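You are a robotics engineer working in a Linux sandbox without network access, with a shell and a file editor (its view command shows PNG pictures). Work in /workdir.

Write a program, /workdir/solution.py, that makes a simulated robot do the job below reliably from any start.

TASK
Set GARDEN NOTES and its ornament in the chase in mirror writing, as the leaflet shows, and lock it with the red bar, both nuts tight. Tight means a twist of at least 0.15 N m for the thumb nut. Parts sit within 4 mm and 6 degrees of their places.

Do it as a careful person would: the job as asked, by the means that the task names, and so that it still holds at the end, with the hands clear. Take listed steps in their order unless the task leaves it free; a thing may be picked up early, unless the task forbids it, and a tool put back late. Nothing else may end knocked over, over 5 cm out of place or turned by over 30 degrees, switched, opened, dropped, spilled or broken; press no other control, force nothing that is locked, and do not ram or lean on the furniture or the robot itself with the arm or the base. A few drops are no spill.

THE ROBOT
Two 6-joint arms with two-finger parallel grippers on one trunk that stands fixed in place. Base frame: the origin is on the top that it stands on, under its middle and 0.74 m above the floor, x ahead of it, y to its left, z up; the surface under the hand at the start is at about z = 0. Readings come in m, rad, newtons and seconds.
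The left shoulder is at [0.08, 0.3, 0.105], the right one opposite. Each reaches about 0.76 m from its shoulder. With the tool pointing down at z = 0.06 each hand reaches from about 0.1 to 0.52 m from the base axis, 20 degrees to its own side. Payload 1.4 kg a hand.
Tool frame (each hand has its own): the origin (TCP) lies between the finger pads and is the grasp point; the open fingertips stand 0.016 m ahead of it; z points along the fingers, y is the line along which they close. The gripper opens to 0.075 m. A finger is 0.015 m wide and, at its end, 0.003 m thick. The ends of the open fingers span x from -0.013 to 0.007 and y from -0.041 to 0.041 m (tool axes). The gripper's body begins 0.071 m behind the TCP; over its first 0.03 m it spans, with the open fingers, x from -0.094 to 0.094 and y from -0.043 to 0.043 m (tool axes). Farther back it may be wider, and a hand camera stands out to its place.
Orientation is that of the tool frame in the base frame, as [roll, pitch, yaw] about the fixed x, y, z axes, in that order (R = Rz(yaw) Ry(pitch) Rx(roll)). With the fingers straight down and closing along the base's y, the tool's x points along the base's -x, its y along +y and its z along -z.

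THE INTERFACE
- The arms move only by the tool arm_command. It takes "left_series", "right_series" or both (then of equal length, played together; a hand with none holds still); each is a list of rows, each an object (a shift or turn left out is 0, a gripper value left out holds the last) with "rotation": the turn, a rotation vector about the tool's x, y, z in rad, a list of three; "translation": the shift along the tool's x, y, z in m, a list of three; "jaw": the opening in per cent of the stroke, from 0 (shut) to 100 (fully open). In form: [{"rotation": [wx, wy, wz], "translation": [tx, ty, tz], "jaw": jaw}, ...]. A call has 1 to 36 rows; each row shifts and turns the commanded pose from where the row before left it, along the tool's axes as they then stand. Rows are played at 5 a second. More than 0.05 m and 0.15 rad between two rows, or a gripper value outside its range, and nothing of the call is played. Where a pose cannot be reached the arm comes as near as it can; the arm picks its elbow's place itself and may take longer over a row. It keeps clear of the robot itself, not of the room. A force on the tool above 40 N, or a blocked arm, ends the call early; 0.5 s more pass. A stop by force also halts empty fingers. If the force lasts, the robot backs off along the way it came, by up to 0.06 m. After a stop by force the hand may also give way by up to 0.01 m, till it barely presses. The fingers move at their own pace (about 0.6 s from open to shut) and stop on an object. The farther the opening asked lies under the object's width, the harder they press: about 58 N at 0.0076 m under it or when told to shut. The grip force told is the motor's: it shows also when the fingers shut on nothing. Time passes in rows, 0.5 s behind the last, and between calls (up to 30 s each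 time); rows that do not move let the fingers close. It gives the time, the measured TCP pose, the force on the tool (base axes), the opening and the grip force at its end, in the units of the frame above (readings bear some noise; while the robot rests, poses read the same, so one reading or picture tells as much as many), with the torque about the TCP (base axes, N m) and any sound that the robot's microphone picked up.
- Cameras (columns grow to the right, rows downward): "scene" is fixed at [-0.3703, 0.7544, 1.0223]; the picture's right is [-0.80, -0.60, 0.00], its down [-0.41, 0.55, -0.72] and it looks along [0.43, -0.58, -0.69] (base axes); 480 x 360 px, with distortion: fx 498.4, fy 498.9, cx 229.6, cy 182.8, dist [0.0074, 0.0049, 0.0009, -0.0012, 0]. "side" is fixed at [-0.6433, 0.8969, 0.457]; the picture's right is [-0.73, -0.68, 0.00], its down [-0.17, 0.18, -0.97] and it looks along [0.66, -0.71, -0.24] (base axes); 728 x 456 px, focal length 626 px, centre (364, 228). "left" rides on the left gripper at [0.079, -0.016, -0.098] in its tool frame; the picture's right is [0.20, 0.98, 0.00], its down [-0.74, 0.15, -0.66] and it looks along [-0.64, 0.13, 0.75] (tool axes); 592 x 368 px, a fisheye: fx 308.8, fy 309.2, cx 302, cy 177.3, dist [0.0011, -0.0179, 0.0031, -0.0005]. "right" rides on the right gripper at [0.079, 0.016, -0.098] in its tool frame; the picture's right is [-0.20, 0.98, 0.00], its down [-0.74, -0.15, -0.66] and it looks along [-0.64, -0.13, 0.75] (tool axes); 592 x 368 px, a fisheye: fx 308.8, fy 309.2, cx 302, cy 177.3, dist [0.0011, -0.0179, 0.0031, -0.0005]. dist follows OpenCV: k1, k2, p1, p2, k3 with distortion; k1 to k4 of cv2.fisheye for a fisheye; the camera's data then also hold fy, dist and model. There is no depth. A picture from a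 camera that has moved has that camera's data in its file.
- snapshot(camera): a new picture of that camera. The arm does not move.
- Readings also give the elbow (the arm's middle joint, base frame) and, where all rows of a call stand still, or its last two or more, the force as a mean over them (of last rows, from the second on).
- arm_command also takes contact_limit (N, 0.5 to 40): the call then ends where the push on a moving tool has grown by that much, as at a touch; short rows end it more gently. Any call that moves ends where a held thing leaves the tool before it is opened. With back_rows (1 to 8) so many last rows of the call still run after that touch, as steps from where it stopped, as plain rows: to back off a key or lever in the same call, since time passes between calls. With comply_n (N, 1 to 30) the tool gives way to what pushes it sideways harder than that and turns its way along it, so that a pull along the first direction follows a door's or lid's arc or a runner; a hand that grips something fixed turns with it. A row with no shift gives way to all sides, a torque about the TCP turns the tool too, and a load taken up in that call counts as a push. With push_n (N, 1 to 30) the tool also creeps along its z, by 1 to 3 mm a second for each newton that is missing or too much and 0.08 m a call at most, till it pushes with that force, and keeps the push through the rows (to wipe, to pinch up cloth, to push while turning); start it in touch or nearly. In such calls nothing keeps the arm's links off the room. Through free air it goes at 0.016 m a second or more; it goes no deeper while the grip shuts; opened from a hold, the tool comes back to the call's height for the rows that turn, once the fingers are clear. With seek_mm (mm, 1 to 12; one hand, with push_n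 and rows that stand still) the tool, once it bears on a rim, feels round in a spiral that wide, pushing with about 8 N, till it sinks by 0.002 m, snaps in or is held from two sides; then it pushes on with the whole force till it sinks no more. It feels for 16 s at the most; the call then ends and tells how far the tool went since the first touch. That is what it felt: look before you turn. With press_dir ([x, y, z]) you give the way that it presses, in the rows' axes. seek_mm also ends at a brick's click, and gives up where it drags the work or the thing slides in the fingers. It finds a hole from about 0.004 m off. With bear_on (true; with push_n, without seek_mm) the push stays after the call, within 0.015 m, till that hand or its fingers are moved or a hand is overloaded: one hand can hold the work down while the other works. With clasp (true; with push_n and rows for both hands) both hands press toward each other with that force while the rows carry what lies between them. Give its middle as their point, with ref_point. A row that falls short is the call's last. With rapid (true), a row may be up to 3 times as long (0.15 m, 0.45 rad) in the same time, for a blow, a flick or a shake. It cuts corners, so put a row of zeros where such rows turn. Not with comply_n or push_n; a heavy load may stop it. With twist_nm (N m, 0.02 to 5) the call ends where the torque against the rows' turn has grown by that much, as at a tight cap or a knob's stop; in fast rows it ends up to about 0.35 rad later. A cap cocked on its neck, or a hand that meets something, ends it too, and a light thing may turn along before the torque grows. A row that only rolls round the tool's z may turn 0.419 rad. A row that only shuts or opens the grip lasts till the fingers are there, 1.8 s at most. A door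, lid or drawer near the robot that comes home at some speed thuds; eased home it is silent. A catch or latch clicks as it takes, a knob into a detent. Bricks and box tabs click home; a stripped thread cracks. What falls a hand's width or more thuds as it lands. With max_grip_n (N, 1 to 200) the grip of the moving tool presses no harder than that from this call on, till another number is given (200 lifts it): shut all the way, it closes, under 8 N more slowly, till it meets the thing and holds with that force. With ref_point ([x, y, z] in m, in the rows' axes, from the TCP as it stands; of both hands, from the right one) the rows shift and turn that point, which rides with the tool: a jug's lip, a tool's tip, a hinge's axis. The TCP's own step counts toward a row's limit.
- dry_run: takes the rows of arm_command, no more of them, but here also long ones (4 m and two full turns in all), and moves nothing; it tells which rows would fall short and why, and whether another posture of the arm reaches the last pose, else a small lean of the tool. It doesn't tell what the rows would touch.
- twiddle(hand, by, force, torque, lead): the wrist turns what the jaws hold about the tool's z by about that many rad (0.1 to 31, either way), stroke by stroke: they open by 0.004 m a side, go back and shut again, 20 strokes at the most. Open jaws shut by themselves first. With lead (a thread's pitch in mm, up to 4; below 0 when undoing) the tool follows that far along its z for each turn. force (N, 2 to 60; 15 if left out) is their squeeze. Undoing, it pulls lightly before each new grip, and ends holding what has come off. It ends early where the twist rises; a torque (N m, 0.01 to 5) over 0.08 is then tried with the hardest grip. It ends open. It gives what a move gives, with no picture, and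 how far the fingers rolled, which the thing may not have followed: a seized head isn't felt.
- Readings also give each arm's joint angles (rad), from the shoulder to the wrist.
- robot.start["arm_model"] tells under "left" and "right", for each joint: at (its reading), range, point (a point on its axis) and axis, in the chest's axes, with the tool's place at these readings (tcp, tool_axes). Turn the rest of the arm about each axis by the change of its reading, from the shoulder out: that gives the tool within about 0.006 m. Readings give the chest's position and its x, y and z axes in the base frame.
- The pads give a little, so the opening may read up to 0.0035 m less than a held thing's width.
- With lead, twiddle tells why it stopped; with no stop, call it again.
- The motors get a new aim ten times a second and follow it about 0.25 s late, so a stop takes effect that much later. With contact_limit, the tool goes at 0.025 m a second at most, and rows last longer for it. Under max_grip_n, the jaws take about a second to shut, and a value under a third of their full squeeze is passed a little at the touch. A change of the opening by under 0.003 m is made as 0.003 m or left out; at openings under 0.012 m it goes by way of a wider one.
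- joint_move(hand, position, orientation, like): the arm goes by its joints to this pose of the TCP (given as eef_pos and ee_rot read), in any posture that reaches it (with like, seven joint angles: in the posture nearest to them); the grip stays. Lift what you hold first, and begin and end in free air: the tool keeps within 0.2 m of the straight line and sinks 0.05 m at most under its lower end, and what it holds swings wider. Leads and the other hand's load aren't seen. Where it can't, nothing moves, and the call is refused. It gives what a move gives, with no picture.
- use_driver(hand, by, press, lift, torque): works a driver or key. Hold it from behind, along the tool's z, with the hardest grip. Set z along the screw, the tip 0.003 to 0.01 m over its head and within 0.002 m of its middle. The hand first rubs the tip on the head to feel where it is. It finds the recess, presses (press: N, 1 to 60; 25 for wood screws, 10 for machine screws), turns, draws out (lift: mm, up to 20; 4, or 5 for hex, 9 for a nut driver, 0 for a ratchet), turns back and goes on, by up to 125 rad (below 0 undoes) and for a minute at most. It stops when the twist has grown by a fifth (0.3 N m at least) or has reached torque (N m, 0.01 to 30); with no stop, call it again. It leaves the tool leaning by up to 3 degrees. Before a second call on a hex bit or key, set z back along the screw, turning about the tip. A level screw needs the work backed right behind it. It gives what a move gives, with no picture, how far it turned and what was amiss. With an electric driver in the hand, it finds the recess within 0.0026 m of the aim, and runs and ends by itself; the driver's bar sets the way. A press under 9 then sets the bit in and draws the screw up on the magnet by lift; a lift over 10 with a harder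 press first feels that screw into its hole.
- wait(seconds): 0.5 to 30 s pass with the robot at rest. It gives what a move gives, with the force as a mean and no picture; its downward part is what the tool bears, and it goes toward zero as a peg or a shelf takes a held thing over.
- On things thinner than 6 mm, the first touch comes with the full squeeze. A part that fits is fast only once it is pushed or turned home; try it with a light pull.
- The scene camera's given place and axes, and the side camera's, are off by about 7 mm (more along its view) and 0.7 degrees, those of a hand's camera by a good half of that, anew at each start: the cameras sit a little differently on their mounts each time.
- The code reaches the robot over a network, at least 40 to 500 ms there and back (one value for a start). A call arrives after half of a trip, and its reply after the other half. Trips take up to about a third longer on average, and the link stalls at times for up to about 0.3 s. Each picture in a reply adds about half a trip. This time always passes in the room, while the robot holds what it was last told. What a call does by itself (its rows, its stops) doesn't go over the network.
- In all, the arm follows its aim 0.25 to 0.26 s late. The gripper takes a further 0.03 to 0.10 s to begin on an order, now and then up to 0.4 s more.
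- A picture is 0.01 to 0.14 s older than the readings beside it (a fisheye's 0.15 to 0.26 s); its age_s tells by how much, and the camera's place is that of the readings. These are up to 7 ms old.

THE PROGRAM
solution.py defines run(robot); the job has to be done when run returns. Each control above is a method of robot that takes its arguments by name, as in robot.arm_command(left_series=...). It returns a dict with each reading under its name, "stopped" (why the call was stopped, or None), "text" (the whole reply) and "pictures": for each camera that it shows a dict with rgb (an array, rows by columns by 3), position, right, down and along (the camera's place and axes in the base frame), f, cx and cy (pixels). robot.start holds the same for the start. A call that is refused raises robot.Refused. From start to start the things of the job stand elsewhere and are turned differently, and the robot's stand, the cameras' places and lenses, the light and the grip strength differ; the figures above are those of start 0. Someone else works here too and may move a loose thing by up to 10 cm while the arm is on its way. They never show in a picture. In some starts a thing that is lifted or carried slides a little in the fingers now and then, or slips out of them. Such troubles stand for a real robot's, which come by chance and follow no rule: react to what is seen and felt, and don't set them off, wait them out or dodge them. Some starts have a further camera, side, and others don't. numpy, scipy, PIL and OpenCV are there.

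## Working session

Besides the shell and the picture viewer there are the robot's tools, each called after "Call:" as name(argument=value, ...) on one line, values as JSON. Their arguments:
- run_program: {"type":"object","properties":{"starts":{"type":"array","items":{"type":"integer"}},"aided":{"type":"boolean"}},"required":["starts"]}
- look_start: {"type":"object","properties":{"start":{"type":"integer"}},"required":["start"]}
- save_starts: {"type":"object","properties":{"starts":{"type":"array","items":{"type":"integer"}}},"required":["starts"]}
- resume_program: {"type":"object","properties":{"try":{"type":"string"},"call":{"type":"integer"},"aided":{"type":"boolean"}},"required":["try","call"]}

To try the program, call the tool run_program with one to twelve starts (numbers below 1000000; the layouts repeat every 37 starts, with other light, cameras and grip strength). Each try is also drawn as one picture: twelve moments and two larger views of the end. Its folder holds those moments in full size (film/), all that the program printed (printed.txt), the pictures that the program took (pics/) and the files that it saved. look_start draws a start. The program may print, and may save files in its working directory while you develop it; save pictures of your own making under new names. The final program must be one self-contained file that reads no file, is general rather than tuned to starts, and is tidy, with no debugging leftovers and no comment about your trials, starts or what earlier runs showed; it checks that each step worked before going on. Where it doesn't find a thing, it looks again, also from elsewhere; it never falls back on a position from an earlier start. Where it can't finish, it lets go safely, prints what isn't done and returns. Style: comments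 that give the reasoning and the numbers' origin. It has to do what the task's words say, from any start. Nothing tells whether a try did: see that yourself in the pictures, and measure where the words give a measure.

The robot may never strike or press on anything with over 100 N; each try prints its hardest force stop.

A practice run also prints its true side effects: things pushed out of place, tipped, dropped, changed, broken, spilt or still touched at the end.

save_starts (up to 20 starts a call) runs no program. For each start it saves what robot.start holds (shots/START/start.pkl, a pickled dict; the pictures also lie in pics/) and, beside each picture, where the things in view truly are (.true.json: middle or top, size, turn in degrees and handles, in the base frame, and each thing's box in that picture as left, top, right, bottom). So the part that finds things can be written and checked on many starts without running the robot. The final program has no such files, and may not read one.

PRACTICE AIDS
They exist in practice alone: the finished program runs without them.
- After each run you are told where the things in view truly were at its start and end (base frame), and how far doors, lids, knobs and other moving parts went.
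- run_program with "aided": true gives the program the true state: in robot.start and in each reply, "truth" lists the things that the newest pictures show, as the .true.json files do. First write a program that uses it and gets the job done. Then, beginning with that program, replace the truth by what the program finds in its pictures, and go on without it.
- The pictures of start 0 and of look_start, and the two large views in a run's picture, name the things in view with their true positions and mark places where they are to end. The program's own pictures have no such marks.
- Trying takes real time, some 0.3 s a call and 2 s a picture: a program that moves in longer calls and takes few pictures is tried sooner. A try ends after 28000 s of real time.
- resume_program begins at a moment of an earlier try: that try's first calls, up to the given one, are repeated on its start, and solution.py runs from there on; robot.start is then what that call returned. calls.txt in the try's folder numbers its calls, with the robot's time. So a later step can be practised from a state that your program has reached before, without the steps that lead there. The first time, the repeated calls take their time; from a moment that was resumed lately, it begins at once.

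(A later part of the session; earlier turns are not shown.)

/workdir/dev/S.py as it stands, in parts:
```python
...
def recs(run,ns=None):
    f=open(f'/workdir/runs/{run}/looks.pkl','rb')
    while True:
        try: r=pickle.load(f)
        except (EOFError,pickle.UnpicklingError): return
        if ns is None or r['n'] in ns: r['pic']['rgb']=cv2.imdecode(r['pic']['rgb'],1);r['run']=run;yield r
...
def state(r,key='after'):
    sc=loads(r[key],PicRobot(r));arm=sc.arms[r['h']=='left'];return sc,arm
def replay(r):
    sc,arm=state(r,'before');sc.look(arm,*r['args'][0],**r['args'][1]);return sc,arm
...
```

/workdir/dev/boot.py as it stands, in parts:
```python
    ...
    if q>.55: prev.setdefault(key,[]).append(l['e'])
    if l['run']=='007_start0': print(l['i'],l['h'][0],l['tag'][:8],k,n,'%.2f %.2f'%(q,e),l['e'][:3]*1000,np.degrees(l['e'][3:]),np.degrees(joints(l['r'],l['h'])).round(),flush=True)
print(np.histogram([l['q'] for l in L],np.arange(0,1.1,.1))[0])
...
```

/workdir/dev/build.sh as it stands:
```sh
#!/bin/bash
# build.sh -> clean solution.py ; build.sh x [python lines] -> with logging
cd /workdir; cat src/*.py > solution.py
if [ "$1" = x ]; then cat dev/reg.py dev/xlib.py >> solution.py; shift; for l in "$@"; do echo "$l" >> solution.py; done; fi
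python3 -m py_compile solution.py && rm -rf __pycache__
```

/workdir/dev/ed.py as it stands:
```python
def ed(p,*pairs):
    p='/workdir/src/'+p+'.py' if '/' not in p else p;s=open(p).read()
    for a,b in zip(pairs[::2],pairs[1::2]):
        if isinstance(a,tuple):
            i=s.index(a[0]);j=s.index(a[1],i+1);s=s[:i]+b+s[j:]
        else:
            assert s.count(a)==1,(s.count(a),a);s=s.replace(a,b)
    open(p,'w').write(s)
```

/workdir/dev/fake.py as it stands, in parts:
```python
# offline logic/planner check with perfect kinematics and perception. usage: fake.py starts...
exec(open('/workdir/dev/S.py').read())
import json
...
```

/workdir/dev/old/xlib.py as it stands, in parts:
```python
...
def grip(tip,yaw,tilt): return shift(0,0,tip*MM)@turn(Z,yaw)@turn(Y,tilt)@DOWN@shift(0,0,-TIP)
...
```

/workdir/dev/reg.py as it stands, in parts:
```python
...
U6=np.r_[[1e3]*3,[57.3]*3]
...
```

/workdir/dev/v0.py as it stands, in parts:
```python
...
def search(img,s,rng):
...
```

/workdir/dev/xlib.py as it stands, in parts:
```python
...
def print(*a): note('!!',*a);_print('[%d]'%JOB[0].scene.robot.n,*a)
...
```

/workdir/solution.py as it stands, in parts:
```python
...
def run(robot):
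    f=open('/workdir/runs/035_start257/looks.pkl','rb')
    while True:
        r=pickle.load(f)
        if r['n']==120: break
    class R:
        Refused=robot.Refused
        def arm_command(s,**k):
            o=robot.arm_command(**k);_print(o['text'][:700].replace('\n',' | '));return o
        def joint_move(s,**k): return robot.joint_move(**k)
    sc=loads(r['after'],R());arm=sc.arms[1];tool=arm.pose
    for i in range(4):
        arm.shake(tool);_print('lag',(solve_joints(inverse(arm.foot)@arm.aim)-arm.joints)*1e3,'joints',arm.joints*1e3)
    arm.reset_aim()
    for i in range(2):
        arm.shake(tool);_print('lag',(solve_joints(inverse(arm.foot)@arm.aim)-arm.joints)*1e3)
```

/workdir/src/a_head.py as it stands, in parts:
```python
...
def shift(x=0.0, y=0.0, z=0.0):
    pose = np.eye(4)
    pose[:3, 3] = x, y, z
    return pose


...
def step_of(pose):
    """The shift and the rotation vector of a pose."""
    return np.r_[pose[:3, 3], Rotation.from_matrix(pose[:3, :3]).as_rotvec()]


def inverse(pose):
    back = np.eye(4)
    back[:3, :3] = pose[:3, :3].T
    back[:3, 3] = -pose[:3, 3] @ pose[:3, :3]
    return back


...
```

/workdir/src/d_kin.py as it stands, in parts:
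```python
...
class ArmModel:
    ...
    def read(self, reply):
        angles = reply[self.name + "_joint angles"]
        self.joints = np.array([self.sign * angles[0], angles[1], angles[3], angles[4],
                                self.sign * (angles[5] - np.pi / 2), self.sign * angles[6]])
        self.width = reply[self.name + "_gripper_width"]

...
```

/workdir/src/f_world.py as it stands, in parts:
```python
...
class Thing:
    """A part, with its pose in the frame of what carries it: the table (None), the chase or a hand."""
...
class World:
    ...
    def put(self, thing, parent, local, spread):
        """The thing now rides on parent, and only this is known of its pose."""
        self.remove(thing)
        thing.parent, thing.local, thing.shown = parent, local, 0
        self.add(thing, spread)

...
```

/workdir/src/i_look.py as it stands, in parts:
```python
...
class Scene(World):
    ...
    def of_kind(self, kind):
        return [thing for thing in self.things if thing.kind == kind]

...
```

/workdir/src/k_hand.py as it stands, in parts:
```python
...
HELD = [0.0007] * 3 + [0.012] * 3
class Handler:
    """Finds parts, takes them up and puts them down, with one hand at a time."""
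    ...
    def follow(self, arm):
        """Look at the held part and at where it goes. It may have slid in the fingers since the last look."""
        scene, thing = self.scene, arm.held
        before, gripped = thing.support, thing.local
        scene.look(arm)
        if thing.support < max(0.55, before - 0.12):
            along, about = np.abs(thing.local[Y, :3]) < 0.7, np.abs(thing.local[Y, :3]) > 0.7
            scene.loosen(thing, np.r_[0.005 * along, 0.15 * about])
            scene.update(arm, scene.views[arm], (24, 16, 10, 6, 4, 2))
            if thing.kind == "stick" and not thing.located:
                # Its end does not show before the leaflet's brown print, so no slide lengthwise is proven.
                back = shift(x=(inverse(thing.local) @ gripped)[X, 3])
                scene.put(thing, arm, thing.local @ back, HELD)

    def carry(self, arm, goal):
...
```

View /tmp/m1.png

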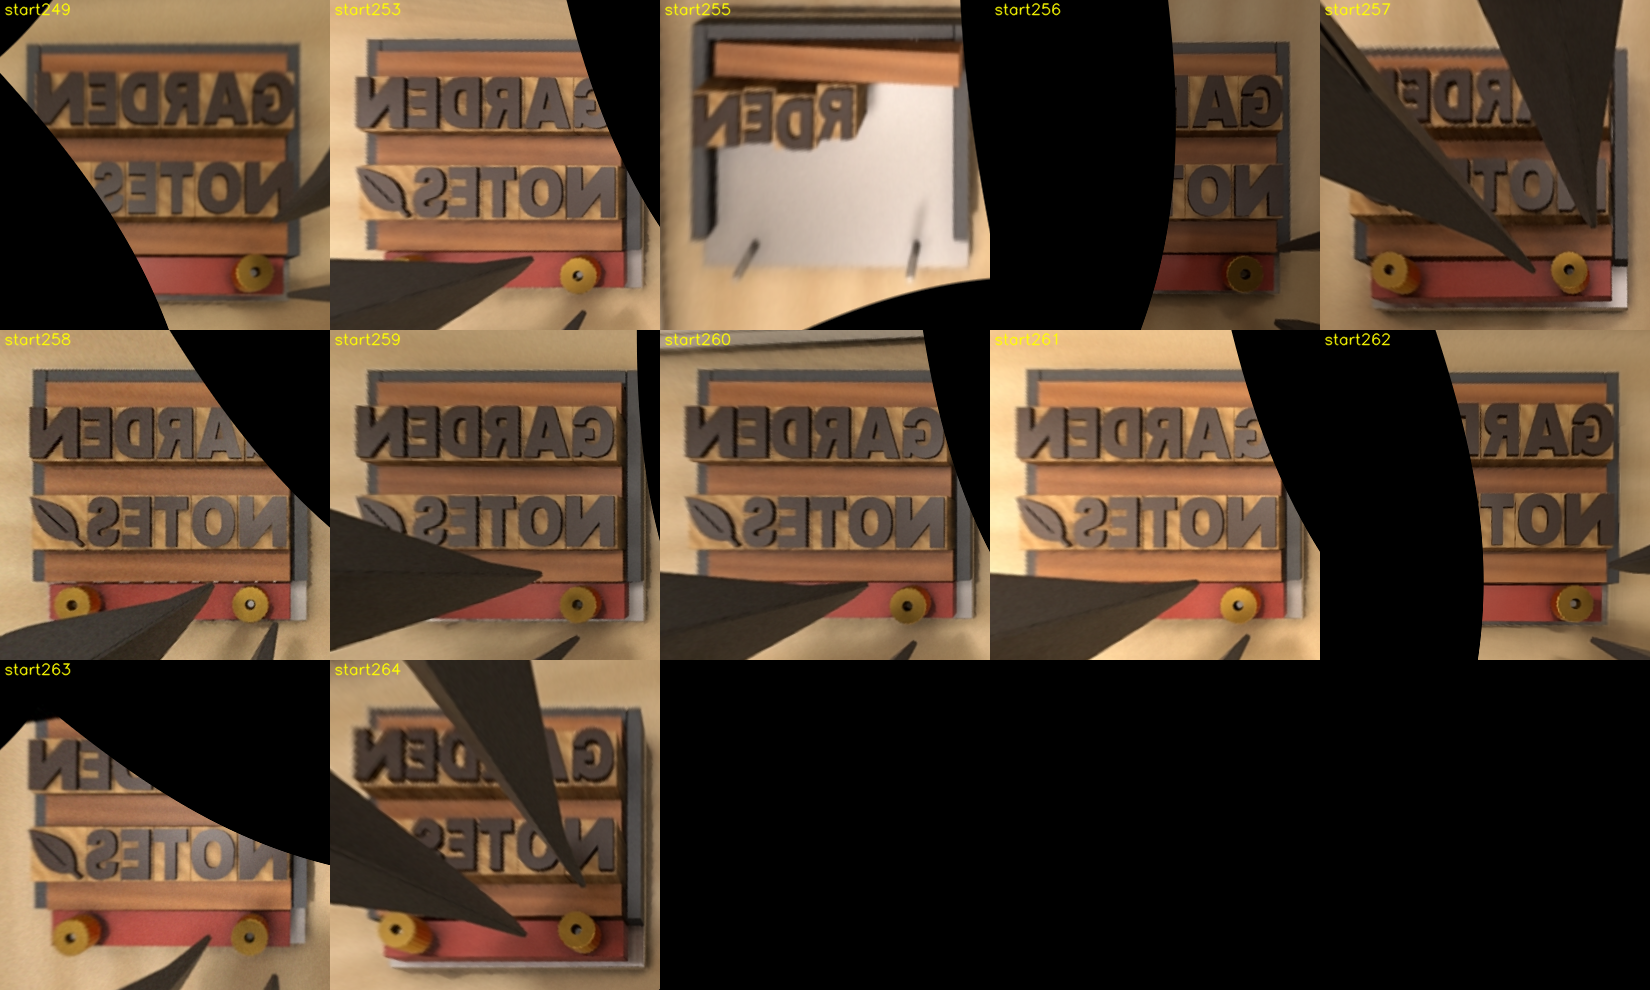

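```bash
cd /workdir; cat > /tmp/t.py <<'EOF'
exec(open('/workdir/dev/S.py').read())
Thing.end_fit=0.0
for run,ns in(('035_start255',[73,75,92,107,109]),('035_start253',[63]),('035_start257',[54,846]),('035_start261',[578])):
  for r in recs(run,ns):
    sc,arm=state(r,'before');h=Handler.__new__(Handler);h.scene=sc
    a=step_of(arm.held.local@arm.grip.pose)*U6;h.follow(arm)
    print(run,r['n'],a,'->',step_of(arm.held.local@arm.grip.pose)*U6,'%.2f %.2f'%(arm.held.support,arm.held.end_fit))
for r in recs('035_start255',[82,125]):
    sc,arm=replay(r);print([(t.located,round(t.end_fit,2),round(t.support,2)) for t in sc.of_kind('stick') if t.parent])
EOF
python /tmp/t.py; grep -n "^6[3-9] .*LOOK" runs/035_start253/log.txt | cut -c1-140; grep -n "^5[78][0-9] .*LOOK" runs/035_start261/log.txt | cut -c1-140;  timeout 200 python dev/fake.py 3 2>&1 | tail -4
```

```text
035_start255 73 [-0.6  0.  -2.1  0.  -0.   0. ] -> [-5.9 -0.1 -1.3 -0.  -0.2  0. ] 0.80 0.95
035_start255 75 [-5.9 -0.1 -1.3 -0.  -0.2  0. ] -> [-5.9 -0.2 -1.3 -0.  -0.   0. ] 0.78 0.53
035_start255 92 [-1.4  0.  -1.1  0.   0.2  0. ] -> [-1.   0.2  7.7  0.1  3.6  0.1] 0.95 0.92
035_start255 107 [ 0.4  0.  -0.9  0.  -0.2  0. ] -> [-3.7 -0.1 -0.9  0.1 -1.6 -0.2] 0.97 0.97
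035_start255 109 [-3.7 -0.1 -0.9  0.1 -1.6 -0.2] -> [-7.3 -0.1 -1.   0.1 -1.4 -0.2] 0.85 0.95
035_start253 63 [0.6 0.  0.3 0.  0.  0. ] -> [1.5 0.9 6.8 0.1 0.2 0.6] 0.98 0.96
035_start257 54 [-0.3  0.3  0.2  0.4 -0.6  0. ] -> [ 2.4  0.2  0.5  0.3 -0.3  0.1] 0.99 0.97
035_start257 846 [-0.7  0.  -0.2  0.  -0.1  0. ] -> [-0.8  0.6 -0.8  0.7  0.4  0. ] 0.88 0.34
035_start261 578 [-1.3  0.  -0.9  0.  -0.2  0. ] -> [-2.  -0.3  2.6 -0.1  1.7 -0.2] 0.96 0.93
[(np.True_, np.float64(0.86), np.float64(0.73))]
[(np.False_, np.float64(0.39), np.float64(0.7))]
65:63 LOOK l bring.carry.follow 19 chase:85/0.95 R:33/0.58 stick*:68/0.25 held[ 0.6 -0.   0.3 -0.   0.  -0. ]  
67:65 LOOK l lay_stick.hover.follow 19 chase:109/0.95 stick*:69/0.98 held[0.9 0.9 7.2 0.  0.4 0.5]  
631:571 LOOK l take.take.confirm 19 chase:90/0.76 A:15/0.51   
638:578 LOOK l bring.carry.follow 19 chase:89/0.91 stick*:38/0.44 held[-1.3 -0.  -0.9 -0.  -0.2  0. ]  
640:580 LOOK l lay_stick.hover.follow 19 chase:81/0.93 stick*:37/0.95 held[-2.6 -0.1  3.5 -0.1  1.4 -0.2]  
647:587 LOOK l set_stick.lay_stick.release 19 chase:89/0.92   
stick: no stick is to be found
stick: no stick is to be found
Not done: stick, N, E, D, R, A, G, stick, leaf, S, E, T, O, N, stick, bar, nut, nut.
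3 t2299 looks315 cpu176 lim-0.00 wall38 low45@stick:r2/0=1 | survey10 survey12 survey12 survey12 survey25 survey12 survey25 survey12 survey25 survey12 survey25 survey12 survey25 survey12 survey25 survey12 survey25 regrasps 0
```

```bash
cd /workdir; python - <<'EOF'
import glob,re,numpy as np
np.set_printoptions(precision=1,suppress=True,linewidth=200)
for kind in('stick','bar'):
    A=[]
    for f in sorted(glob.glob('runs/03[0-5]_*/log.txt')):
        last=None
        for l in open(f):
            m=re.search(kind+r'\*:\d+/([\d.]+).*held\[([^]]*)\]',l)
            if m: last=(f[5:17],l.split()[0],float(m[1]),np.array(m[2].split(),float))
            if last and ('let_go' in l or l.startswith('!!')): A.append(last);last=None
    x=np.array([a[3] for a in A]);print(kind,len(A),'x pct',np.percentile(x[:,0],[0,2,10,50,90,98,100]))
    for a in A:
        if abs(a[3][0])>2.2 or abs(a[3][2])>4: print('  ',*a)
EOF
grep -n "support" dev/fake.py | head
```

```text
stick 140 x pct [-17.6  -3.3  -1.2  -0.1   0.9   1.5   2.1]
   031_start218 69 0.8 [-11.1   0.2   2.8   0.3  -0.7  -0.5]
   035_start253 65 0.98 [0.9 0.9 7.2 0.  0.4 0.5]
   035_start255 75 0.78 [-5.9 -0.2 -1.3 -0.  -0.   0. ]
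   035_start255 113 0.58 [-17.6  -0.2  -0.8   0.2  -1.   -0.1]
   035_start261 580 0.95 [-2.6 -0.1  3.5 -0.1  1.4 -0.2]
bar 45 x pct [-1.4 -1.3 -0.7 -0.1  0.7  1.4  1.5]
55:        t.shown,t.support=50,.9
```

```bash
cd /workdir; python - <<'EOF'
exec(open('/workdir/dev/ed.py').read())
ed('k_hand','''            if thing.kind == "stick" and not thing.located:
                # Its end does not show before the leaflet's brown print, so no slide lengthwise is proven.
                back = shift(x=(inverse(thing.local) @ gripped)[X, 3])
                scene.put(thing, arm, thing.local @ back, HELD)
''','''            # A stick's weight slides it down, not lengthwise; such a fit has taken the leaflet's brown print for its end.
            if thing.kind == "stick" and abs((inverse(thing.local) - arm.grip.pose)[X, 3]) > 0.003:
                scene.put(thing, arm, gripped, HELD)
''')
EOF
sed -i 's/t.shown,t.support=50,.9/t.shown,t.support,t.end_fit=50,.9,.9/' dev/fake.py; python /tmp/t.py;  timeout 200 python dev/fake.py 3 2>&1 | tail -3; dev/build.sh; python dev/unused.py | head -5 | cut -c1-100; dev/build.sh x 'CAP=5400'; cp -r src keep/src037
```

```text
035_start255 73 [-0.6  0.  -2.1  0.  -0.   0. ] -> [-0.6  0.  -2.1  0.  -0.   0. ] 0.80 0.95
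035_start255 75 [-5.9 -0.1 -1.3 -0.  -0.2  0. ] -> [-5.9 -0.2 -1.3 -0.  -0.   0. ] 0.78 0.53
035_start255 92 [-1.4  0.  -1.1  0.   0.2  0. ] -> [-1.   0.2  7.7  0.1  3.6  0.1] 0.95 0.92
035_start255 107 [ 0.4  0.  -0.9  0.  -0.2  0. ] -> [ 0.4  0.  -0.9  0.  -0.2  0. ] 0.97 0.97
035_start255 109 [-3.7 -0.1 -0.9  0.1 -1.6 -0.2] -> [-3.7 -0.1 -0.9  0.1 -1.6 -0.2] 0.85 0.95
035_start253 63 [0.6 0.  0.3 0.  0.  0. ] -> [1.5 0.9 6.8 0.1 0.2 0.6] 0.98 0.96
035_start257 54 [-0.3  0.3  0.2  0.4 -0.6  0. ] -> [ 2.4  0.2  0.5  0.3 -0.3  0.1] 0.99 0.97
035_start257 846 [-0.7  0.  -0.2  0.  -0.1  0. ] -> [-0.8  0.6 -0.8  0.7  0.4  0. ] 0.88 0.34
035_start261 578 [-1.3  0.  -0.9  0.  -0.2  0. ] -> [-2.  -0.3  2.6 -0.1  1.7 -0.2] 0.96 0.93
[(np.True_, np.float64(0.86), np.float64(0.73))]
[(np.False_, np.float64(0.39), np.float64(0.7))]
The forme is set and locked.
3 t1231 looks86 cpu20 lim-0.00 wall4 low43@stick:l0/0=2 | survey10 (230) (230) regrasps 4
arg woodiness g
arg redness b
arg hollowness r
arg hollowness b
longest 125 0 lines 2250
```

Call:
run_program(starts=[255,257,265,266,267,268,269,270,271,272,273,274])

```text
start 255: the program ran to its end; ended at 1938 s after 845 calls; force stops 0; side effects: none; picture: runs/037_start255/film.png
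truly, at the start (base frame, m): type chase middle [0.402, -0.066, 0.013], turned 178.0 degrees; spacing stick middle [0.444, 0.263, 0.007], turned -176.0 degrees; letter g block middle [0.376, -0.239, 0.012], turned -176.0 degrees; letter a block middle [0.442, 0.121, 0.012], turned 90.0 degrees; letter r block middle [0.388, 0.078, 0.012], turned -33.0 degrees; letter d block middle [0.126, 0.136, 0.012], turned -62.0 degrees; letter e block middle [0.315, 0.07, 0.012], turned 69.0 degrees; letter n block middle [0.249, -0.221, 0.012], turned 156.0 degrees; spacing stick middle [0.414, 0.357, 0.007], turned 11.0 degrees; letter n block middle [0.153, -0.058, 0.012], turned -134.0 degrees; letter o block middle [0.314, -0.347, 0.012], turned -36.0 degrees; letter t block middle [0.18, 0.369, 0.012], turned 33.0 degrees; letter e block middle [0.242, -0.02, 0.012], turned 15.0 degrees; letter s block middle [0.148, -0.217, 0.012], turned -158.0 degrees; leaf block middle [0.253, 0.145, 0.012], turned 99.0 degrees; spacing stick middle [0.463, -0.347, 0.007], turned -101.0 degrees
truly, at the end (base frame, m): type chase middle [0.402, -0.066, 0.013], turned 178.0 degrees; spacing stick middle [0.402, -0.075, 0.014], turned 178.0 degrees; letter g block middle [0.335, -0.1, 0.019], turned 178.0 degrees; letter a block middle [0.364, -0.101, 0.019], turned 178.0 degrees; letter r block middle [0.391, -0.103, 0.019], turned 178.0 degrees; letter d block middle [0.416, -0.104, 0.019], turned 178.0 degrees; letter e block middle [0.417, -0.049, 0.019], turned 178.0 degrees; letter n block middle [0.339, -0.045, 0.019], turned 178.0 degrees; spacing stick middle [0.404, -0.02, 0.014], turned -2.0 degrees; letter n block middle [0.465, -0.106, 0.019], turned 178.0 degrees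; letter o block middle [0.37, -0.047, 0.019], turned -2.0 degrees; letter t block middle [0.396, -0.048, 0.019], turned 178.0 degrees; letter e block middle [0.439, -0.104, 0.019], turned 178.0 degrees; letter s block middle [0.438, -0.049, 0.019], turned 178.0 degrees; leaf block middle [0.466, -0.051, 0.019], turned 178.0 degrees; spacing stick middle [0.4, -0.13, 0.014], turned -2.0 degrees
[279] A: the left hand can't reach there
[702] nut: the jaws missed the nut on its stud
[845] The forme is set and locked.

start 257: the program ran to its end; ended at 1579 s after 667 calls; force stops 0; side effects: none; picture: runs/037_start257/film.png
truly, at the start (base frame, m): type chase middle [0.265, -0.099, 0.013], turned -2.0 degrees; spacing stick middle [0.305, 0.159, 0.007], turned 16.0 degrees; letter g block middle [0.326, -0.223, 0.012], turned 100.0 degrees; letter a block middle [0.083, 0.042, 0.012], turned 178.0 degrees; letter r block middle [0.338, -0.299, 0.012], turned 127.0 degrees; letter d block middle [0.112, 0.218, 0.012], turned -11.0 degrees; letter e block middle [0.333, 0.043, 0.012], turned -120.0 degrees; letter n block middle [0.189, -0.329, 0.012], turned -49.0 degrees; spacing stick middle [0.366, 0.283, 0.007], turned 3.0 degrees; letter n block middle [0.124, 0.095, 0.012], turned 78.0 degrees; letter o block middle [0.122, -0.377, 0.012], turned 171.0 degrees; letter t block middle [0.356, 0.221, 0.012], turned 98.0 degrees; letter e block middle [0.393, 0.029, 0.012], turned 12.0 degrees; letter s block middle [0.398, -0.142, 0.012], turned -130.0 degrees; leaf block middle [0.022, 0.103, 0.012], turned 142.0 degrees; spacing stick middle [0.276, -0.355, 0.007], turned 95.0 degrees
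truly, at the end (base frame, m): type chase middle [0.265, -0.099, 0.013], turned -3.0 degrees; spacing stick middle [0.266, -0.09, 0.014], turned -3.0 degrees; letter g block middle [0.332, -0.065, 0.019], turned -3.0 degrees; letter a block middle [0.303, -0.064, 0.019], turned -3.0 degrees; letter r block middle [0.276, -0.063, 0.019], turned -3.0 degrees; letter d block middle [0.25, -0.061, 0.019], turned -3.0 degrees; letter e block middle [0.228, -0.06, 0.019], turned -3.0 degrees; letter n block middle [0.202, -0.059, 0.019], turned -3.0 degrees; spacing stick middle [0.263, -0.145, 0.014], turned -3.0 degrees; letter n block middle [0.327, -0.12, 0.019], turned -3.0 degrees; letter o block middle [0.297, -0.119, 0.019], turned -3.0 degrees; letter t block middle [0.271, -0.117, 0.019], turned -3.0 degrees; letter e block middle [0.249, -0.116, 0.019], turned -3.0 degrees; letter s block middle [0.229, -0.116, 0.019], turned -3.0 degrees; leaf block middle [0.201, -0.114, 0.019], turned -3.0 degrees; spacing stick middle [0.268, -0.035, 0.014], turned -3.0 degrees
[118] The aim could not be set anew: it found no way there; nothing moved
[384] O: the right hand stays 7 mm short
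[402] O: the right hand stays 14 mm short
[667] The forme is set and locked.

start 265: the program ran to its end; ended at 1387 s after 596 calls; force stops 0; side effects: none; picture: runs/037_start265/film.png
truly, at the start (base frame, m): type chase middle [0.375, -0.03, 0.013], turned -90.0 degrees; spacing stick middle [0.365, 0.265, 0.007], turned -3.0 degrees; letter g block middle [0.096, -0.148, 0.012], turned -99.0 degrees; letter a block middle [0.222, 0.196, 0.012], turned -61.0 degrees; letter r block middle [0.389, -0.151, 0.012], turned 177.0 degrees; letter d block middle [0.172, 0.099, 0.012], turned -106.0 degrees; letter e block middle [0.184, -0.152, 0.012], turned -77.0 degrees; letter n block middle [0.455, -0.203, 0.012], turned 42.0 degrees; spacing stick middle [0.36, 0.31, 0.007], turned 0.0 degrees; letter n block middle [0.288, 0.116, 0.012], turned -150.0 degrees; letter o block middle [0.547, -0.311, 0.012], turned 54.0 degrees; letter t block middle [0.419, 0.155, 0.012], turned 91.0 degrees; letter e block middle [0.326, -0.162, 0.012], turned -124.0 degrees; letter s block middle [0.467, -0.304, 0.012], turned -142.0 degrees; leaf block middle [0.344, 0.357, 0.012], turned -167.0 degrees; spacing stick middle [0.33, -0.262, 0.007], turned 41.0 degrees
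truly, at the end (base frame, m): type chase middle [0.375, -0.03, 0.013], turned -90.0 degrees; spacing stick middle [0.329, -0.029, 0.014], turned -90.0 degrees; letter g block middle [0.412, -0.096, 0.019], turned -90.0 degrees; letter a block middle [0.412, -0.066, 0.019], turned -90.0 degrees; letter r block middle [0.412, -0.039, 0.019], turned -90.0 degrees; letter d block middle [0.412, -0.014, 0.019], turned -90.0 degrees; letter e block middle [0.357, -0.015, 0.019], turned -90.0 degrees; letter n block middle [0.357, -0.093, 0.019], turned 90.0 degrees; spacing stick middle [0.384, -0.029, 0.014], turned -90.0 degrees; letter n block middle [0.412, 0.035, 0.019], turned 90.0 degrees; letter o block middle [0.357, -0.062, 0.019], turned -90.0 degrees; letter t block middle [0.357, -0.037, 0.019], turned -90.0 degrees; letter e block middle [0.412, 0.009, 0.019], turned -90.0 degrees; letter s block middle [0.357, 0.006, 0.019], turned -90.0 degrees; leaf block middle [0.357, 0.034, 0.019], turned -90.0 degrees; spacing stick middle [0.439, -0.031, 0.014], turned 90.0 degrees
[201] stick: the stick does not lie as it seemed to
[596] The forme is set and locked.

start 266: the program ran to its end; ended at 1744 s after 711 calls; force stops 0; side effects: none; picture: runs/037_start266/film.png
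truly, at the start (base frame, m): type chase middle [0.375, -0.03, 0.013], turned -90.0 degrees; spacing stick middle [0.414, 0.181, 0.007], turned 86.0 degrees; letter g block middle [0.471, -0.194, 0.012], turned 116.0 degrees; letter a block middle [0.188, 0.301, 0.012], turned 157.0 degrees; letter r block middle [0.277, -0.192, 0.012], turned -163.0 degrees; letter d block middle [0.239, 0.169, 0.012], turned 107.0 degrees; letter e block middle [0.318, 0.098, 0.012], turned -65.0 degrees; letter n block middle [0.354, -0.19, 0.012], turned 126.0 degrees; spacing stick middle [0.338, 0.342, 0.007], turned -164.0 degrees; letter n block middle [0.273, 0.237, 0.012], turned 107.0 degrees; letter o block middle [0.348, -0.253, 0.012], turned 3.0 degrees; letter t block middle [0.49, -0.04, 0.012], turned -175.0 degrees; letter e block middle [0.357, -0.338, 0.012], turned -139.0 degrees; letter s block middle [0.242, -0.012, 0.012], turned -40.0 degrees; leaf block middle [0.186, -0.109, 0.012], turned -40.0 degrees; spacing stick middle [0.429, -0.346, 0.007], turned 91.0 degrees
truly, at the end (base frame, m): type chase middle [0.375, -0.03, 0.013], turned -90.0 degrees; spacing stick middle [0.384, -0.029, 0.014], turned 90.0 degrees; letter g block middle [0.412, -0.095, 0.019], turned -90.0 degrees; letter a block middle [0.412, -0.066, 0.019], turned -90.0 degrees; letter r block middle [0.412, -0.039, 0.019], turned -90.0 degrees; letter d block middle [0.412, -0.014, 0.019], turned -90.0 degrees; letter e block middle [0.412, 0.009, 0.019], turned -90.0 degrees; letter n block middle [0.357, -0.094, 0.019], turned -90.0 degrees; spacing stick middle [0.329, -0.031, 0.014], turned 90.0 degrees; letter n block middle [0.412, 0.035, 0.019], turned 90.0 degrees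; letter o block middle [0.357, -0.063, 0.019], turned 90.0 degrees; letter t block middle [0.357, -0.037, 0.019], turned -90.0 degrees; letter e block middle [0.357, -0.015, 0.019], turned -90.0 degrees; letter s block middle [0.357, 0.005, 0.019], turned -90.0 degrees; leaf block middle [0.357, 0.034, 0.019], turned -90.0 degrees; spacing stick middle [0.44, -0.029, 0.014], turned -90.0 degrees
[123] E: the E lies 3 mm off its place
[291] stick: the stick lies 4 mm off its place
[304] stick: the stick lies 3 mm off its place
[317] stick: the stick lies 3 mm off its place
[330] stick: the stick lies 3 mm off its place
[343] stick: the stick lies 3 mm off its place
[711] The forme is set and locked.

start 267: the program ran to its end; ended at 1630 s after 651 calls; force stops 0; side effects: none; picture: runs/037_start267/film.png
truly, at the start (base frame, m): type chase middle [0.358, -0.101, 0.013], turned -86.0 degrees; spacing stick middle [0.411, 0.147, 0.007], turned -14.0 degrees; letter g block middle [0.177, -0.386, 0.012], turned -54.0 degrees; letter a block middle [0.352, 0.058, 0.012], turned -32.0 degrees; letter r block middle [0.228, -0.017, 0.012], turned 160.0 degrees; letter d block middle [0.142, -0.051, 0.012], turned -58.0 degrees; letter e block middle [0.351, 0.267, 0.012], turned -162.0 degrees; letter n block middle [0.179, -0.231, 0.012], turned -36.0 degrees; spacing stick middle [0.36, 0.21, 0.007], turned 0.0 degrees; letter n block middle [0.29, 0.269, 0.012], turned 165.0 degrees; letter o block middle [0.428, -0.381, 0.012], turned -5.0 degrees; letter t block middle [0.553, 0.217, 0.012], turned 29.0 degrees; letter e block middle [0.201, -0.153, 0.012], turned -149.0 degrees; letter s block middle [0.331, -0.309, 0.012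], turned -40.0 degrees; leaf block middle [0.438, -0.284, 0.012], turned -55.0 degrees; spacing stick middle [0.32, -0.438, 0.007], turned -134.0 degrees
truly, at the end (base frame, m): type chase middle [0.357, -0.101, 0.013], turned -87.0 degrees; spacing stick middle [0.367, -0.1, 0.014], turned -87.0 degrees; letter g block middle [0.398, -0.164, 0.019], turned -87.0 degrees; letter a block middle [0.396, -0.135, 0.019], turned -87.0 degrees; letter r block middle [0.395, -0.108, 0.019], turned -87.0 degrees; letter d block middle [0.393, -0.082, 0.019], turned -87.0 degrees; letter e block middle [0.338, -0.087, 0.019], turned -87.0 degrees; letter n block middle [0.39, -0.034, 0.019], turned 93.0 degrees; spacing stick middle [0.312, -0.103, 0.014], turned -87.0 degrees; letter n block middle [0.343, -0.165, 0.019], turned 93.0 degrees; letter o block middle [0.341, -0.134, 0.019], turned 93.0 degrees; letter t block middle [0.34, -0.109, 0.019], turned -87.0 degrees; letter e block middle [0.392, -0.06, 0.019], turned -87.0 degrees; letter s block middle [0.337, -0.067, 0.019], turned -87.0 degrees; leaf block middle [0.336, -0.038, 0.019], turned -87.0 degrees; spacing stick middle [0.422, -0.097, 0.014], turned -87.0 degrees
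[237] stick: the stick lies 5 mm off its place
[462] stick: the stick lies 3 mm off its place
[651] The forme is set and locked.

start 268: the program ran to its end; ended at 1776 s after 715 calls; force stops 0; side effects: none; picture: runs/037_start268/film.png
truly, at the start (base frame, m): type chase middle [0.375, -0.03, 0.013], turned -90.0 degrees; spacing stick middle [0.364, 0.255, 0.007], turned 5.0 degrees; letter g block middle [0.269, -0.178, 0.012], turned 93.0 degrees; letter a block middle [0.317, 0.137, 0.012], turned 3.0 degrees; letter r block middle [0.253, -0.083, 0.012], turned 164.0 degrees; letter d block middle [0.262, 0.164, 0.012], turned 70.0 degrees; letter e block middle [0.196, 0.13, 0.012], turned 23.0 degrees; letter n block middle [0.36, -0.315, 0.012], turned -168.0 degrees; spacing stick middle [0.353, 0.351, 0.007], turned -19.0 degrees; letter n block middle [0.455, 0.191, 0.012], turned 27.0 degrees; letter o block middle [0.336, -0.23, 0.012], turned -112.0 degrees; letter t block middle [0.391, 0.201, 0.012], turned 19.0 degrees; letter e block middle [0.154, -0.104, 0.012], turned -5.0 degrees; letter s block middle [0.166, -0.189, 0.012], turned 149.0 degrees; leaf block middle [0.202, 0.218, 0.012], turned -81.0 degrees; spacing stick middle [0.342, -0.383, 0.007], turned -173.0 degrees
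truly, at the end (base frame, m): type chase middle [0.375, -0.03, 0.013], turned -90.0 degrees; spacing stick middle [0.355, 0.257, 0.007], turned -180.0 degrees; letter g block middle [0.269, -0.178, 0.012], turned 93.0 degrees; letter a block middle [0.317, 0.137, 0.012], turned 3.0 degrees; letter r block middle [0.253, -0.083, 0.012], turned 164.0 degrees; letter d block middle [0.262, 0.164, 0.012], turned 70.0 degrees; letter e block middle [0.196, 0.13, 0.012], turned 23.0 degrees; letter n block middle [0.36, -0.315, 0.012], turned -168.0 degrees; spacing stick middle [0.439, -0.031, 0.014], turned -90.0 degrees; letter n block middle [0.455, 0.191, 0.012], turned 27.0 degrees; letter o block middle [0.336, -0.23, 0.012], turned -112.0 degrees; letter t block middle [0.391, 0.201, 0.012], turned 19.0 degrees; letter e block middle [0.154, -0.104, 0.012], turned -5.0 degrees; letter s block middle [0.166, -0.189, 0.012], turned 149.0 degrees; leaf block middle [0.202, 0.218, 0.012], turned -81.0 degrees; spacing stick middle [0.415, -0.004, 0.02], turned 92.0 degrees
[77] stick: the stick is not seen in its place
[141] stick: the stick does not lie between the walls
[197] stick: something is in the way, 15 mm too high
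[268] stick: something is in the way, 16 mm too high
[331] stick: something is in the way, 15 mm too high
[411] stick: something is in the way, 17 mm too high
[507] stick: the stick does not lie flat
[567] stick: something is in the way, 8 mm too high
[642] stick: something is in the way, 8 mm too high
[707] stick: something is in the way, 7 mm too high
[715] Not done: stick, N, E, D, R, A, G, stick, leaf, S, E, T, O, N, stick, bar, nut, nut.

start 269: the program ran to its end; ended at 1861 s after 713 calls; force stops 0; side effects: none; picture: runs/037_start269/film.png
truly, at the start (base frame, m): type chase middle [0.356, 0.018, 0.013], turned -87.0 degrees; spacing stick middle [0.296, 0.226, 0.007], turned 109.0 degrees; letter g block middle [0.215, -0.178, 0.012], turned 29.0 degrees; letter a block middle [0.491, 0.072, 0.012], turned -116.0 degrees; letter r block middle [0.177, -0.105, 0.012], turned -16.0 degrees; letter e block middle [0.407, 0.165, 0.012], turned 113.0 degrees; letter n block middle [0.469, -0.19, 0.012], turned 65.0 degrees; spacing stick middle [0.196, 0.38, 0.007], turned -37.0 degrees; letter n block middle [0.565, 0.248, 0.012], turned 71.0 degrees; letter o block middle [0.198, -0.405, 0.012], turned -86.0 degrees; letter t block middle [0.179, 0.061, 0.012], turned -68.0 degrees; letter e block middle [0.16, -0.211, 0.012], turned -140.0 degrees; letter s block middle [0.385, -0.122, 0.012], turned -35.0 degrees; leaf block middle [0.155, 0.271, 0.012], turned -58.0 degrees; spacing stick middle [0.255, -0.298, 0.007], turned 179.0 degrees; red clamp bar middle [0.233, -0.006, 0.005], turned -88.0 degrees
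truly, at the end (base frame, m): type chase middle [0.356, 0.018, 0.013], turned -87.0 degrees; spacing stick middle [0.42, 0.022, 0.014], turned 93.0 degrees; letter g block middle [0.396, -0.045, 0.019], turned -87.0 degrees; letter a block middle [0.395, -0.016, 0.019], turned -87.0 degrees; letter r block middle [0.393, 0.012, 0.019], turned -87.0 degrees; letter d block middle [0.392, 0.037, 0.019], turned -87.0 degrees; letter e block middle [0.391, 0.06, 0.019], turned -87.0 degrees; letter n block middle [0.389, 0.085, 0.019], turned 93.0 degrees; spacing stick middle [0.31, 0.015, 0.014], turned -87.0 degrees; letter n block middle [0.341, -0.046, 0.019], turned -87.0 degrees; letter o block middle [0.34, -0.015, 0.019], turned -87.0 degrees; letter t block middle [0.338, 0.011, 0.019], turned -87.0 degrees; letter e block middle [0.337, 0.032, 0.019], turned -87.0 degrees; letter s block middle [0.336, 0.053, 0.019], turned -87.0 degrees; leaf block middle [0.334, 0.081, 0.019], turned -87.0 degrees; spacing stick middle [0.365, 0.019, 0.014], turned -87.0 degrees
[461] N: something is in the way, 13 mm too high
[713] The forme is set and locked.

start 270: the program ran to its end; ended at 591 s after 250 calls; force stops 0; side effects: none; picture: runs/037_start270/film.png
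truly, at the start (base frame, m): type chase middle [0.37, -0.034, 0.013], turned -91.0 degrees; spacing stick middle [0.311, 0.255, 0.007], turned 178.0 degrees; letter g block middle [0.123, -0.001, 0.012], turned -163.0 degrees; letter a block middle [0.485, 0.134, 0.012], turned 87.0 degrees; letter r block middle [0.257, -0.277, 0.012], turned -27.0 degrees; letter d block middle [0.428, 0.143, 0.012], turned -52.0 degrees; letter e block middle [0.499, 0.071, 0.012], turned 74.0 degrees; letter n block middle [0.371, -0.381, 0.012], turned 1.0 degrees; spacing stick middle [0.498, 0.319, 0.007], turned 179.0 degrees; letter n block middle [0.318, 0.1, 0.012], turned -38.0 degrees; letter o block middle [0.38, -0.238, 0.012], turned 176.0 degrees; letter t block middle [0.355, 0.17, 0.012], turned -33.0 degrees; letter e block middle [0.519, -0.29, 0.012], turned 94.0 degrees; letter s block middle [0.259, -0.199, 0.012], turned -29.0 degrees; leaf block middle [0.191, 0.162, 0.012], turned 59.0 degrees; spacing stick middle [0.271, -0.333, 0.007], turned 4.0 degrees
truly, at the end (base frame, m): type chase middle [0.37, -0.034, 0.013], turned -91.0 degrees; spacing stick middle [0.38, -0.034, 0.014], turned 89.0 degrees; letter g block middle [0.406, -0.1, 0.019], turned -91.0 degrees; letter a block middle [0.407, -0.071, 0.019], turned -91.0 degrees; letter r block middle [0.407, -0.044, 0.019], turned -91.0 degrees; letter d block middle [0.408, -0.019, 0.019], turned -91.0 degrees; letter e block middle [0.499, 0.071, 0.012], turned 74.0 degrees; letter n block middle [0.371, -0.381, 0.012], turned 1.0 degrees; spacing stick middle [0.498, 0.319, 0.007], turned 179.0 degrees; letter n block middle [0.409, 0.03, 0.019], turned -91.0 degrees; letter o block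 middle [0.38, -0.238, 0.012], turned 176.0 degrees; letter t block middle [0.355, 0.17, 0.012], turned -33.0 degrees; letter e block middle [0.408, 0.004, 0.019], turned -91.0 degrees; letter s block middle [0.259, -0.199, 0.012], turned -29.0 degrees; leaf block middle [0.191, 0.162, 0.012], turned 59.0 degrees; spacing stick middle [0.435, -0.036, 0.014], turned 89.0 degrees
[249] stick: the stick lies 4 mm off its place
[249] stick: no hand can bring the stick to its place
[249] stick: no hand can bring the stick to its place
[249] stick: no hand can bring the stick to its place
[249] stick: no hand can bring the stick to its place
[249] stick: no hand can bring the stick to its place
[249] stick: no hand can bring the stick to its place
[249] stick: no hand can bring the stick to its place
[249] stick: no hand can bring the stick to its place
[249] stick: no hand can bring the stick to its place
[250] Not done: stick, leaf, S, E, T, O, N, stick, bar, nut, nut.

start 271: the program ran to its end; ended at 1797 s after 698 calls; force stops 0; side effects: none; picture: runs/037_start271/film.png
truly, at the start (base frame, m): type chase middle [0.372, -0.02, 0.013], turned 92.0 degrees; spacing stick middle [0.375, 0.336, 0.007], turned -166.0 degrees; letter g block middle [0.367, -0.362, 0.012], turned -125.0 degrees; letter a block middle [0.385, 0.126, 0.012], turned -79.0 degrees; letter r block middle [0.436, -0.375, 0.012], turned -164.0 degrees; letter d block middle [0.477, 0.129, 0.012], turned -173.0 degrees; letter e block middle [0.21, 0.25, 0.012], turned -162.0 degrees; letter n block middle [0.253, -0.331, 0.012], turned 68.0 degrees; spacing stick middle [0.313, 0.199, 0.007], turned 100.0 degrees; letter n block middle [0.55, 0.248, 0.012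], turned -62.0 degrees; letter o block middle [0.522, -0.312, 0.012], turned 107.0 degrees; letter t block middle [0.227, 0.087, 0.012], turned -76.0 degrees; letter e block middle [0.224, -0.098, 0.012], turned -40.0 degrees; letter s block middle [0.473, -0.205, 0.012], turned 4.0 degrees; leaf block middle [0.387, 0.196, 0.012], turned 18.0 degrees; spacing stick middle [0.321, -0.179, 0.007], turned 163.0 degrees
truly, at the end (base frame, m): type chase middle [0.372, -0.02, 0.013], turned 92.0 degrees; spacing stick middle [0.417, -0.018, 0.014], turned 92.0 degrees; letter g block middle [0.333, 0.045, 0.019], turned 92.0 degrees; letter a block middle [0.334, 0.015, 0.019], turned 92.0 degrees; letter r block middle [0.335, -0.012, 0.019], turned 92.0 degrees; letter d block middle [0.335, -0.038, 0.019], turned 92.0 degrees; letter e block middle [0.39, -0.034, 0.019], turned 92.0 degrees; letter n block middle [0.337, -0.086, 0.019], turned 92.0 degrees; spacing stick middle [0.362, -0.021, 0.014], turned 92.0 degrees; letter n block middle [0.388, 0.044, 0.019], turned -88.0 degrees; letter o block middle [0.389, 0.013, 0.019], turned -88.0 degrees; letter t block middle [0.39, -0.013, 0.019], turned 92.0 degrees; letter e block middle [0.336, -0.061, 0.019], turned 92.0 degrees; letter s block middle [0.391, -0.055, 0.019], turned 92.0 degrees; leaf block middle [0.392, -0.083, 0.019], turned 92.0 degrees; spacing stick middle [0.307, -0.022, 0.014], turned -88.0 degrees
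[308] S: the S does not lie as it seemed to
[329] S: the S lies 34 mm off its place
[346] S: the S does not lie as it seemed to
[698] The forme is set and locked.

start 272: the program ran to its end; ended at 880 s after 403 calls; force stops 0; side effects: none; picture: runs/037_start272/film.png
truly, at the start (base frame, m): type chase middle [0.356, -0.033, 0.013], turned -90.0 degrees; spacing stick middle [0.234, 0.354, 0.007], turned -121.0 degrees; letter g block middle [0.488, -0.05, 0.012], turned 174.0 degrees; letter a block middle [0.433, 0.125, 0.012], turned 32.0 degrees; letter r block middle [0.219, -0.387, 0.012], turned 71.0 degrees; letter d block middle [0.421, 0.225, 0.012], turned -28.0 degrees; letter e block middle [0.4, 0.31, 0.012], turned -101.0 degrees; letter n block middle [0.394, -0.262, 0.012], turned -94.0 degrees; spacing stick middle [0.15, 0.037, 0.007], turned -92.0 degrees; letter n block middle [0.255, 0.18, 0.012], turned 25.0 degrees; letter o block middle [0.291, 0.113, 0.012], turned 49.0 degrees; letter t block middle [0.444, -0.169, 0.012], turned 172.0 degrees; letter e block middle [0.195, -0.029, 0.012], turned -21.0 degrees; letter s block middle [0.127, -0.134, 0.012], turned -146.0 degrees; leaf block middle [0.379, -0.199, 0.012], turned 137.0 degrees; spacing stick middle [0.393, -0.337, 0.007], turned -3.0 degrees
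truly, at the end (base frame, m): type chase middle [0.356, -0.033, 0.013], turned -90.0 degrees; spacing stick middle [0.311, -0.033, 0.014], turned 90.0 degrees; letter g block middle [0.394, -0.099, 0.019], turned -90.0 degrees; letter a block middle [0.394, -0.07, 0.019], turned -90.0 degrees; letter r block middle [0.393, -0.042, 0.019], turned -90.0 degrees; letter d block middle [0.393, -0.017, 0.019], turned -90.0 degrees; letter e block middle [0.338, -0.019, 0.019], turned -90.0 degrees; letter n block middle [0.339, -0.097, 0.019], turned 90.0 degrees; spacing stick middle [0.366, -0.034, 0.014], turned -90.0 degrees; letter n block middle [0.393, 0.032, 0.019], turned -90.0 degrees; letter o block middle [0.339, -0.066, 0.019], turned -90.0 degrees; letter t block middle [0.338, -0.04, 0.019], turned -90.0 degrees; letter e block middle [0.393, 0.006, 0.019], turned -90.0 degrees; letter s block middle [0.338, 0.002, 0.019], turned -90.0 degrees; leaf block middle [0.338, 0.03, 0.019], turned -90.0 degrees; spacing stick middle [0.421, -0.032, 0.014], turned 90.0 degrees
[402] stick: the stick lies 4 mm off its place
[402] stick: no hand can bring the stick to its place
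[402] stick: no hand can bring the stick to its place
[402] stick: no hand can bring the stick to its place
[402] stick: no hand can bring the stick to its place
[402] stick: no hand can bring the stick to its place
[402] stick: no hand can bring the stick to its place
[402] stick: no hand can bring the stick to its place
[402] stick: no hand can bring the stick to its place
[402] stick: no hand can bring the stick to its place
[403] Not done: stick, bar, nut, nut.

start 273: the program ran to its end; ended at 1670 s after 692 calls; force stops 0; side effects: none; picture: runs/037_start273/film.png
truly, at the start (base frame, m): type chase middle [0.392, 0.006, 0.013], turned -83.0 degrees; spacing stick middle [0.45, 0.233, 0.007], turned -159.0 degrees; letter g block middle [0.121, -0.164, 0.012], turned 81.0 degrees; letter a block middle [0.255, 0.086, 0.012], turned -132.0 degrees; letter r block middle [0.176, -0.178, 0.012], turned 167.0 degrees; letter d block middle [0.302, 0.339, 0.012], turned 111.0 degrees; letter e block middle [0.342, -0.16, 0.012], turned 1.0 degrees; letter n block middle [0.342, -0.358, 0.012], turned 10.0 degrees; spacing stick middle [0.149, 0.169, 0.007], turned -115.0 degrees; letter n block middle [0.315, 0.248, 0.012], turned 108.0 degrees; letter o block middle [0.53, -0.382, 0.012], turned 85.0 degrees; letter t block middle [0.331, 0.147, 0.012], turned 64.0 degrees; letter e block middle [0.308, -0.234, 0.012], turned -104.0 degrees; letter s block middle [0.41, -0.139, 0.012], turned -95.0 degrees; leaf block middle [0.409, -0.2, 0.012], turned 101.0 degrees; spacing stick middle [0.328, -0.278, 0.007], turned 2.0 degrees
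truly, at the end (base frame, m): type chase middle [0.392, 0.006, 0.013], turned -83.0 degrees; spacing stick middle [0.401, 0.007, 0.014], turned 97.0 degrees; letter g block middle [0.436, -0.055, 0.019], turned -83.0 degrees; letter a block middle [0.433, -0.026, 0.019], turned -83.0 degrees; letter r block middle [0.43, 0.001, 0.019], turned -83.0 degrees; letter d block middle [0.427, 0.026, 0.019], turned -83.0 degrees; letter e block middle [0.372, 0.019, 0.019], turned -83.0 degrees; letter n block middle [0.381, -0.059, 0.019], turned 97.0 degrees; spacing stick middle [0.347, 0.001, 0.014], turned -83.0 degrees; letter n block middle [0.421, 0.075, 0.019], turned 97.0 degrees; letter o block middle [0.378, -0.028, 0.019], turned 97.0 degrees; letter t block middle [0.375, -0.003, 0.019], turned -83.0 degrees; letter e block middle [0.424, 0.049, 0.019], turned -83.0 degrees; letter s block middle [0.37, 0.039, 0.019], turned -83.0 degrees; leaf block middle [0.367, 0.067, 0.019], turned -83.0 degrees; spacing stick middle [0.456, 0.014, 0.014], turned -83.0 degrees
[105] stick: the stick does not lie as it seemed to
[692] The forme is set and locked.

start 274: the program ran to its end; ended at 1608 s after 642 calls; force stops 0; side effects: none; picture: runs/037_start274/film.png
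truly, at the start (base frame, m): type chase middle [0.412, -0.113, 0.013], turned -96.0 degrees; spacing stick middle [0.279, 0.244, 0.007], turned -167.0 degrees; letter g block middle [0.384, -0.357, 0.012], turned 173.0 degrees; letter a block middle [0.248, 0.021, 0.012], turned 11.0 degrees; letter r block middle [0.176, -0.006, 0.012], turned 120.0 degrees; letter d block middle [0.251, 0.101, 0.012], turned -180.0 degrees; letter e block middle [0.281, -0.107, 0.012], turned -43.0 degrees; letter n block middle [0.379, -0.258, 0.012], turned -73.0 degrees; spacing stick middle [0.355, 0.181, 0.007], turned 3.0 degrees; letter n block middle [0.181, 0.061, 0.012], turned -105.0 degrees; letter o block middle [0.445, 0.03, 0.012], turned -180.0 degrees; letter t block middle [0.272, -0.046, 0.012], turned 56.0 degrees; letter e block middle [0.213, -0.094, 0.012], turned -95.0 degrees; letter s block middle [0.16, -0.184, 0.012], turned 55.0 degrees; leaf block middle [0.358, 0.063, 0.012], turned -157.0 degrees; spacing stick middle [0.462, -0.336, 0.007], turned 95.0 degrees
truly, at the end (base frame, m): type chase middle [0.411, -0.112, 0.013], turned -97.0 degrees; spacing stick middle [0.421, -0.113, 0.014], turned 83.0 degrees; letter g block middle [0.44, -0.181, 0.019], turned -97.0 degrees; letter a block middle [0.443, -0.153, 0.019], turned -97.0 degrees; letter r block middle [0.447, -0.125, 0.019], turned -97.0 degrees; letter d block middle [0.45, -0.1, 0.019], turned -97.0 degrees; letter e block middle [0.453, -0.078, 0.019], turned -97.0 degrees; letter n block middle [0.457, -0.052, 0.019], turned 83.0 degrees; spacing stick middle [0.366, -0.106, 0.014], turned -97.0 degrees; letter n block middle [0.385, -0.173, 0.019], turned -97.0 degrees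; letter o block middle [0.389, -0.142, 0.019], turned -97.0 degrees; letter t block middle [0.393, -0.116, 0.019], turned -97.0 degrees; letter e block middle [0.395, -0.095, 0.019], turned -97.0 degrees; letter s block middle [0.398, -0.074, 0.019], turned -97.0 degrees; leaf block middle [0.402, -0.046, 0.019], turned -97.0 degrees; spacing stick middle [0.475, -0.12, 0.014], turned -97.0 degrees
[642] The forme is set and locked.
```

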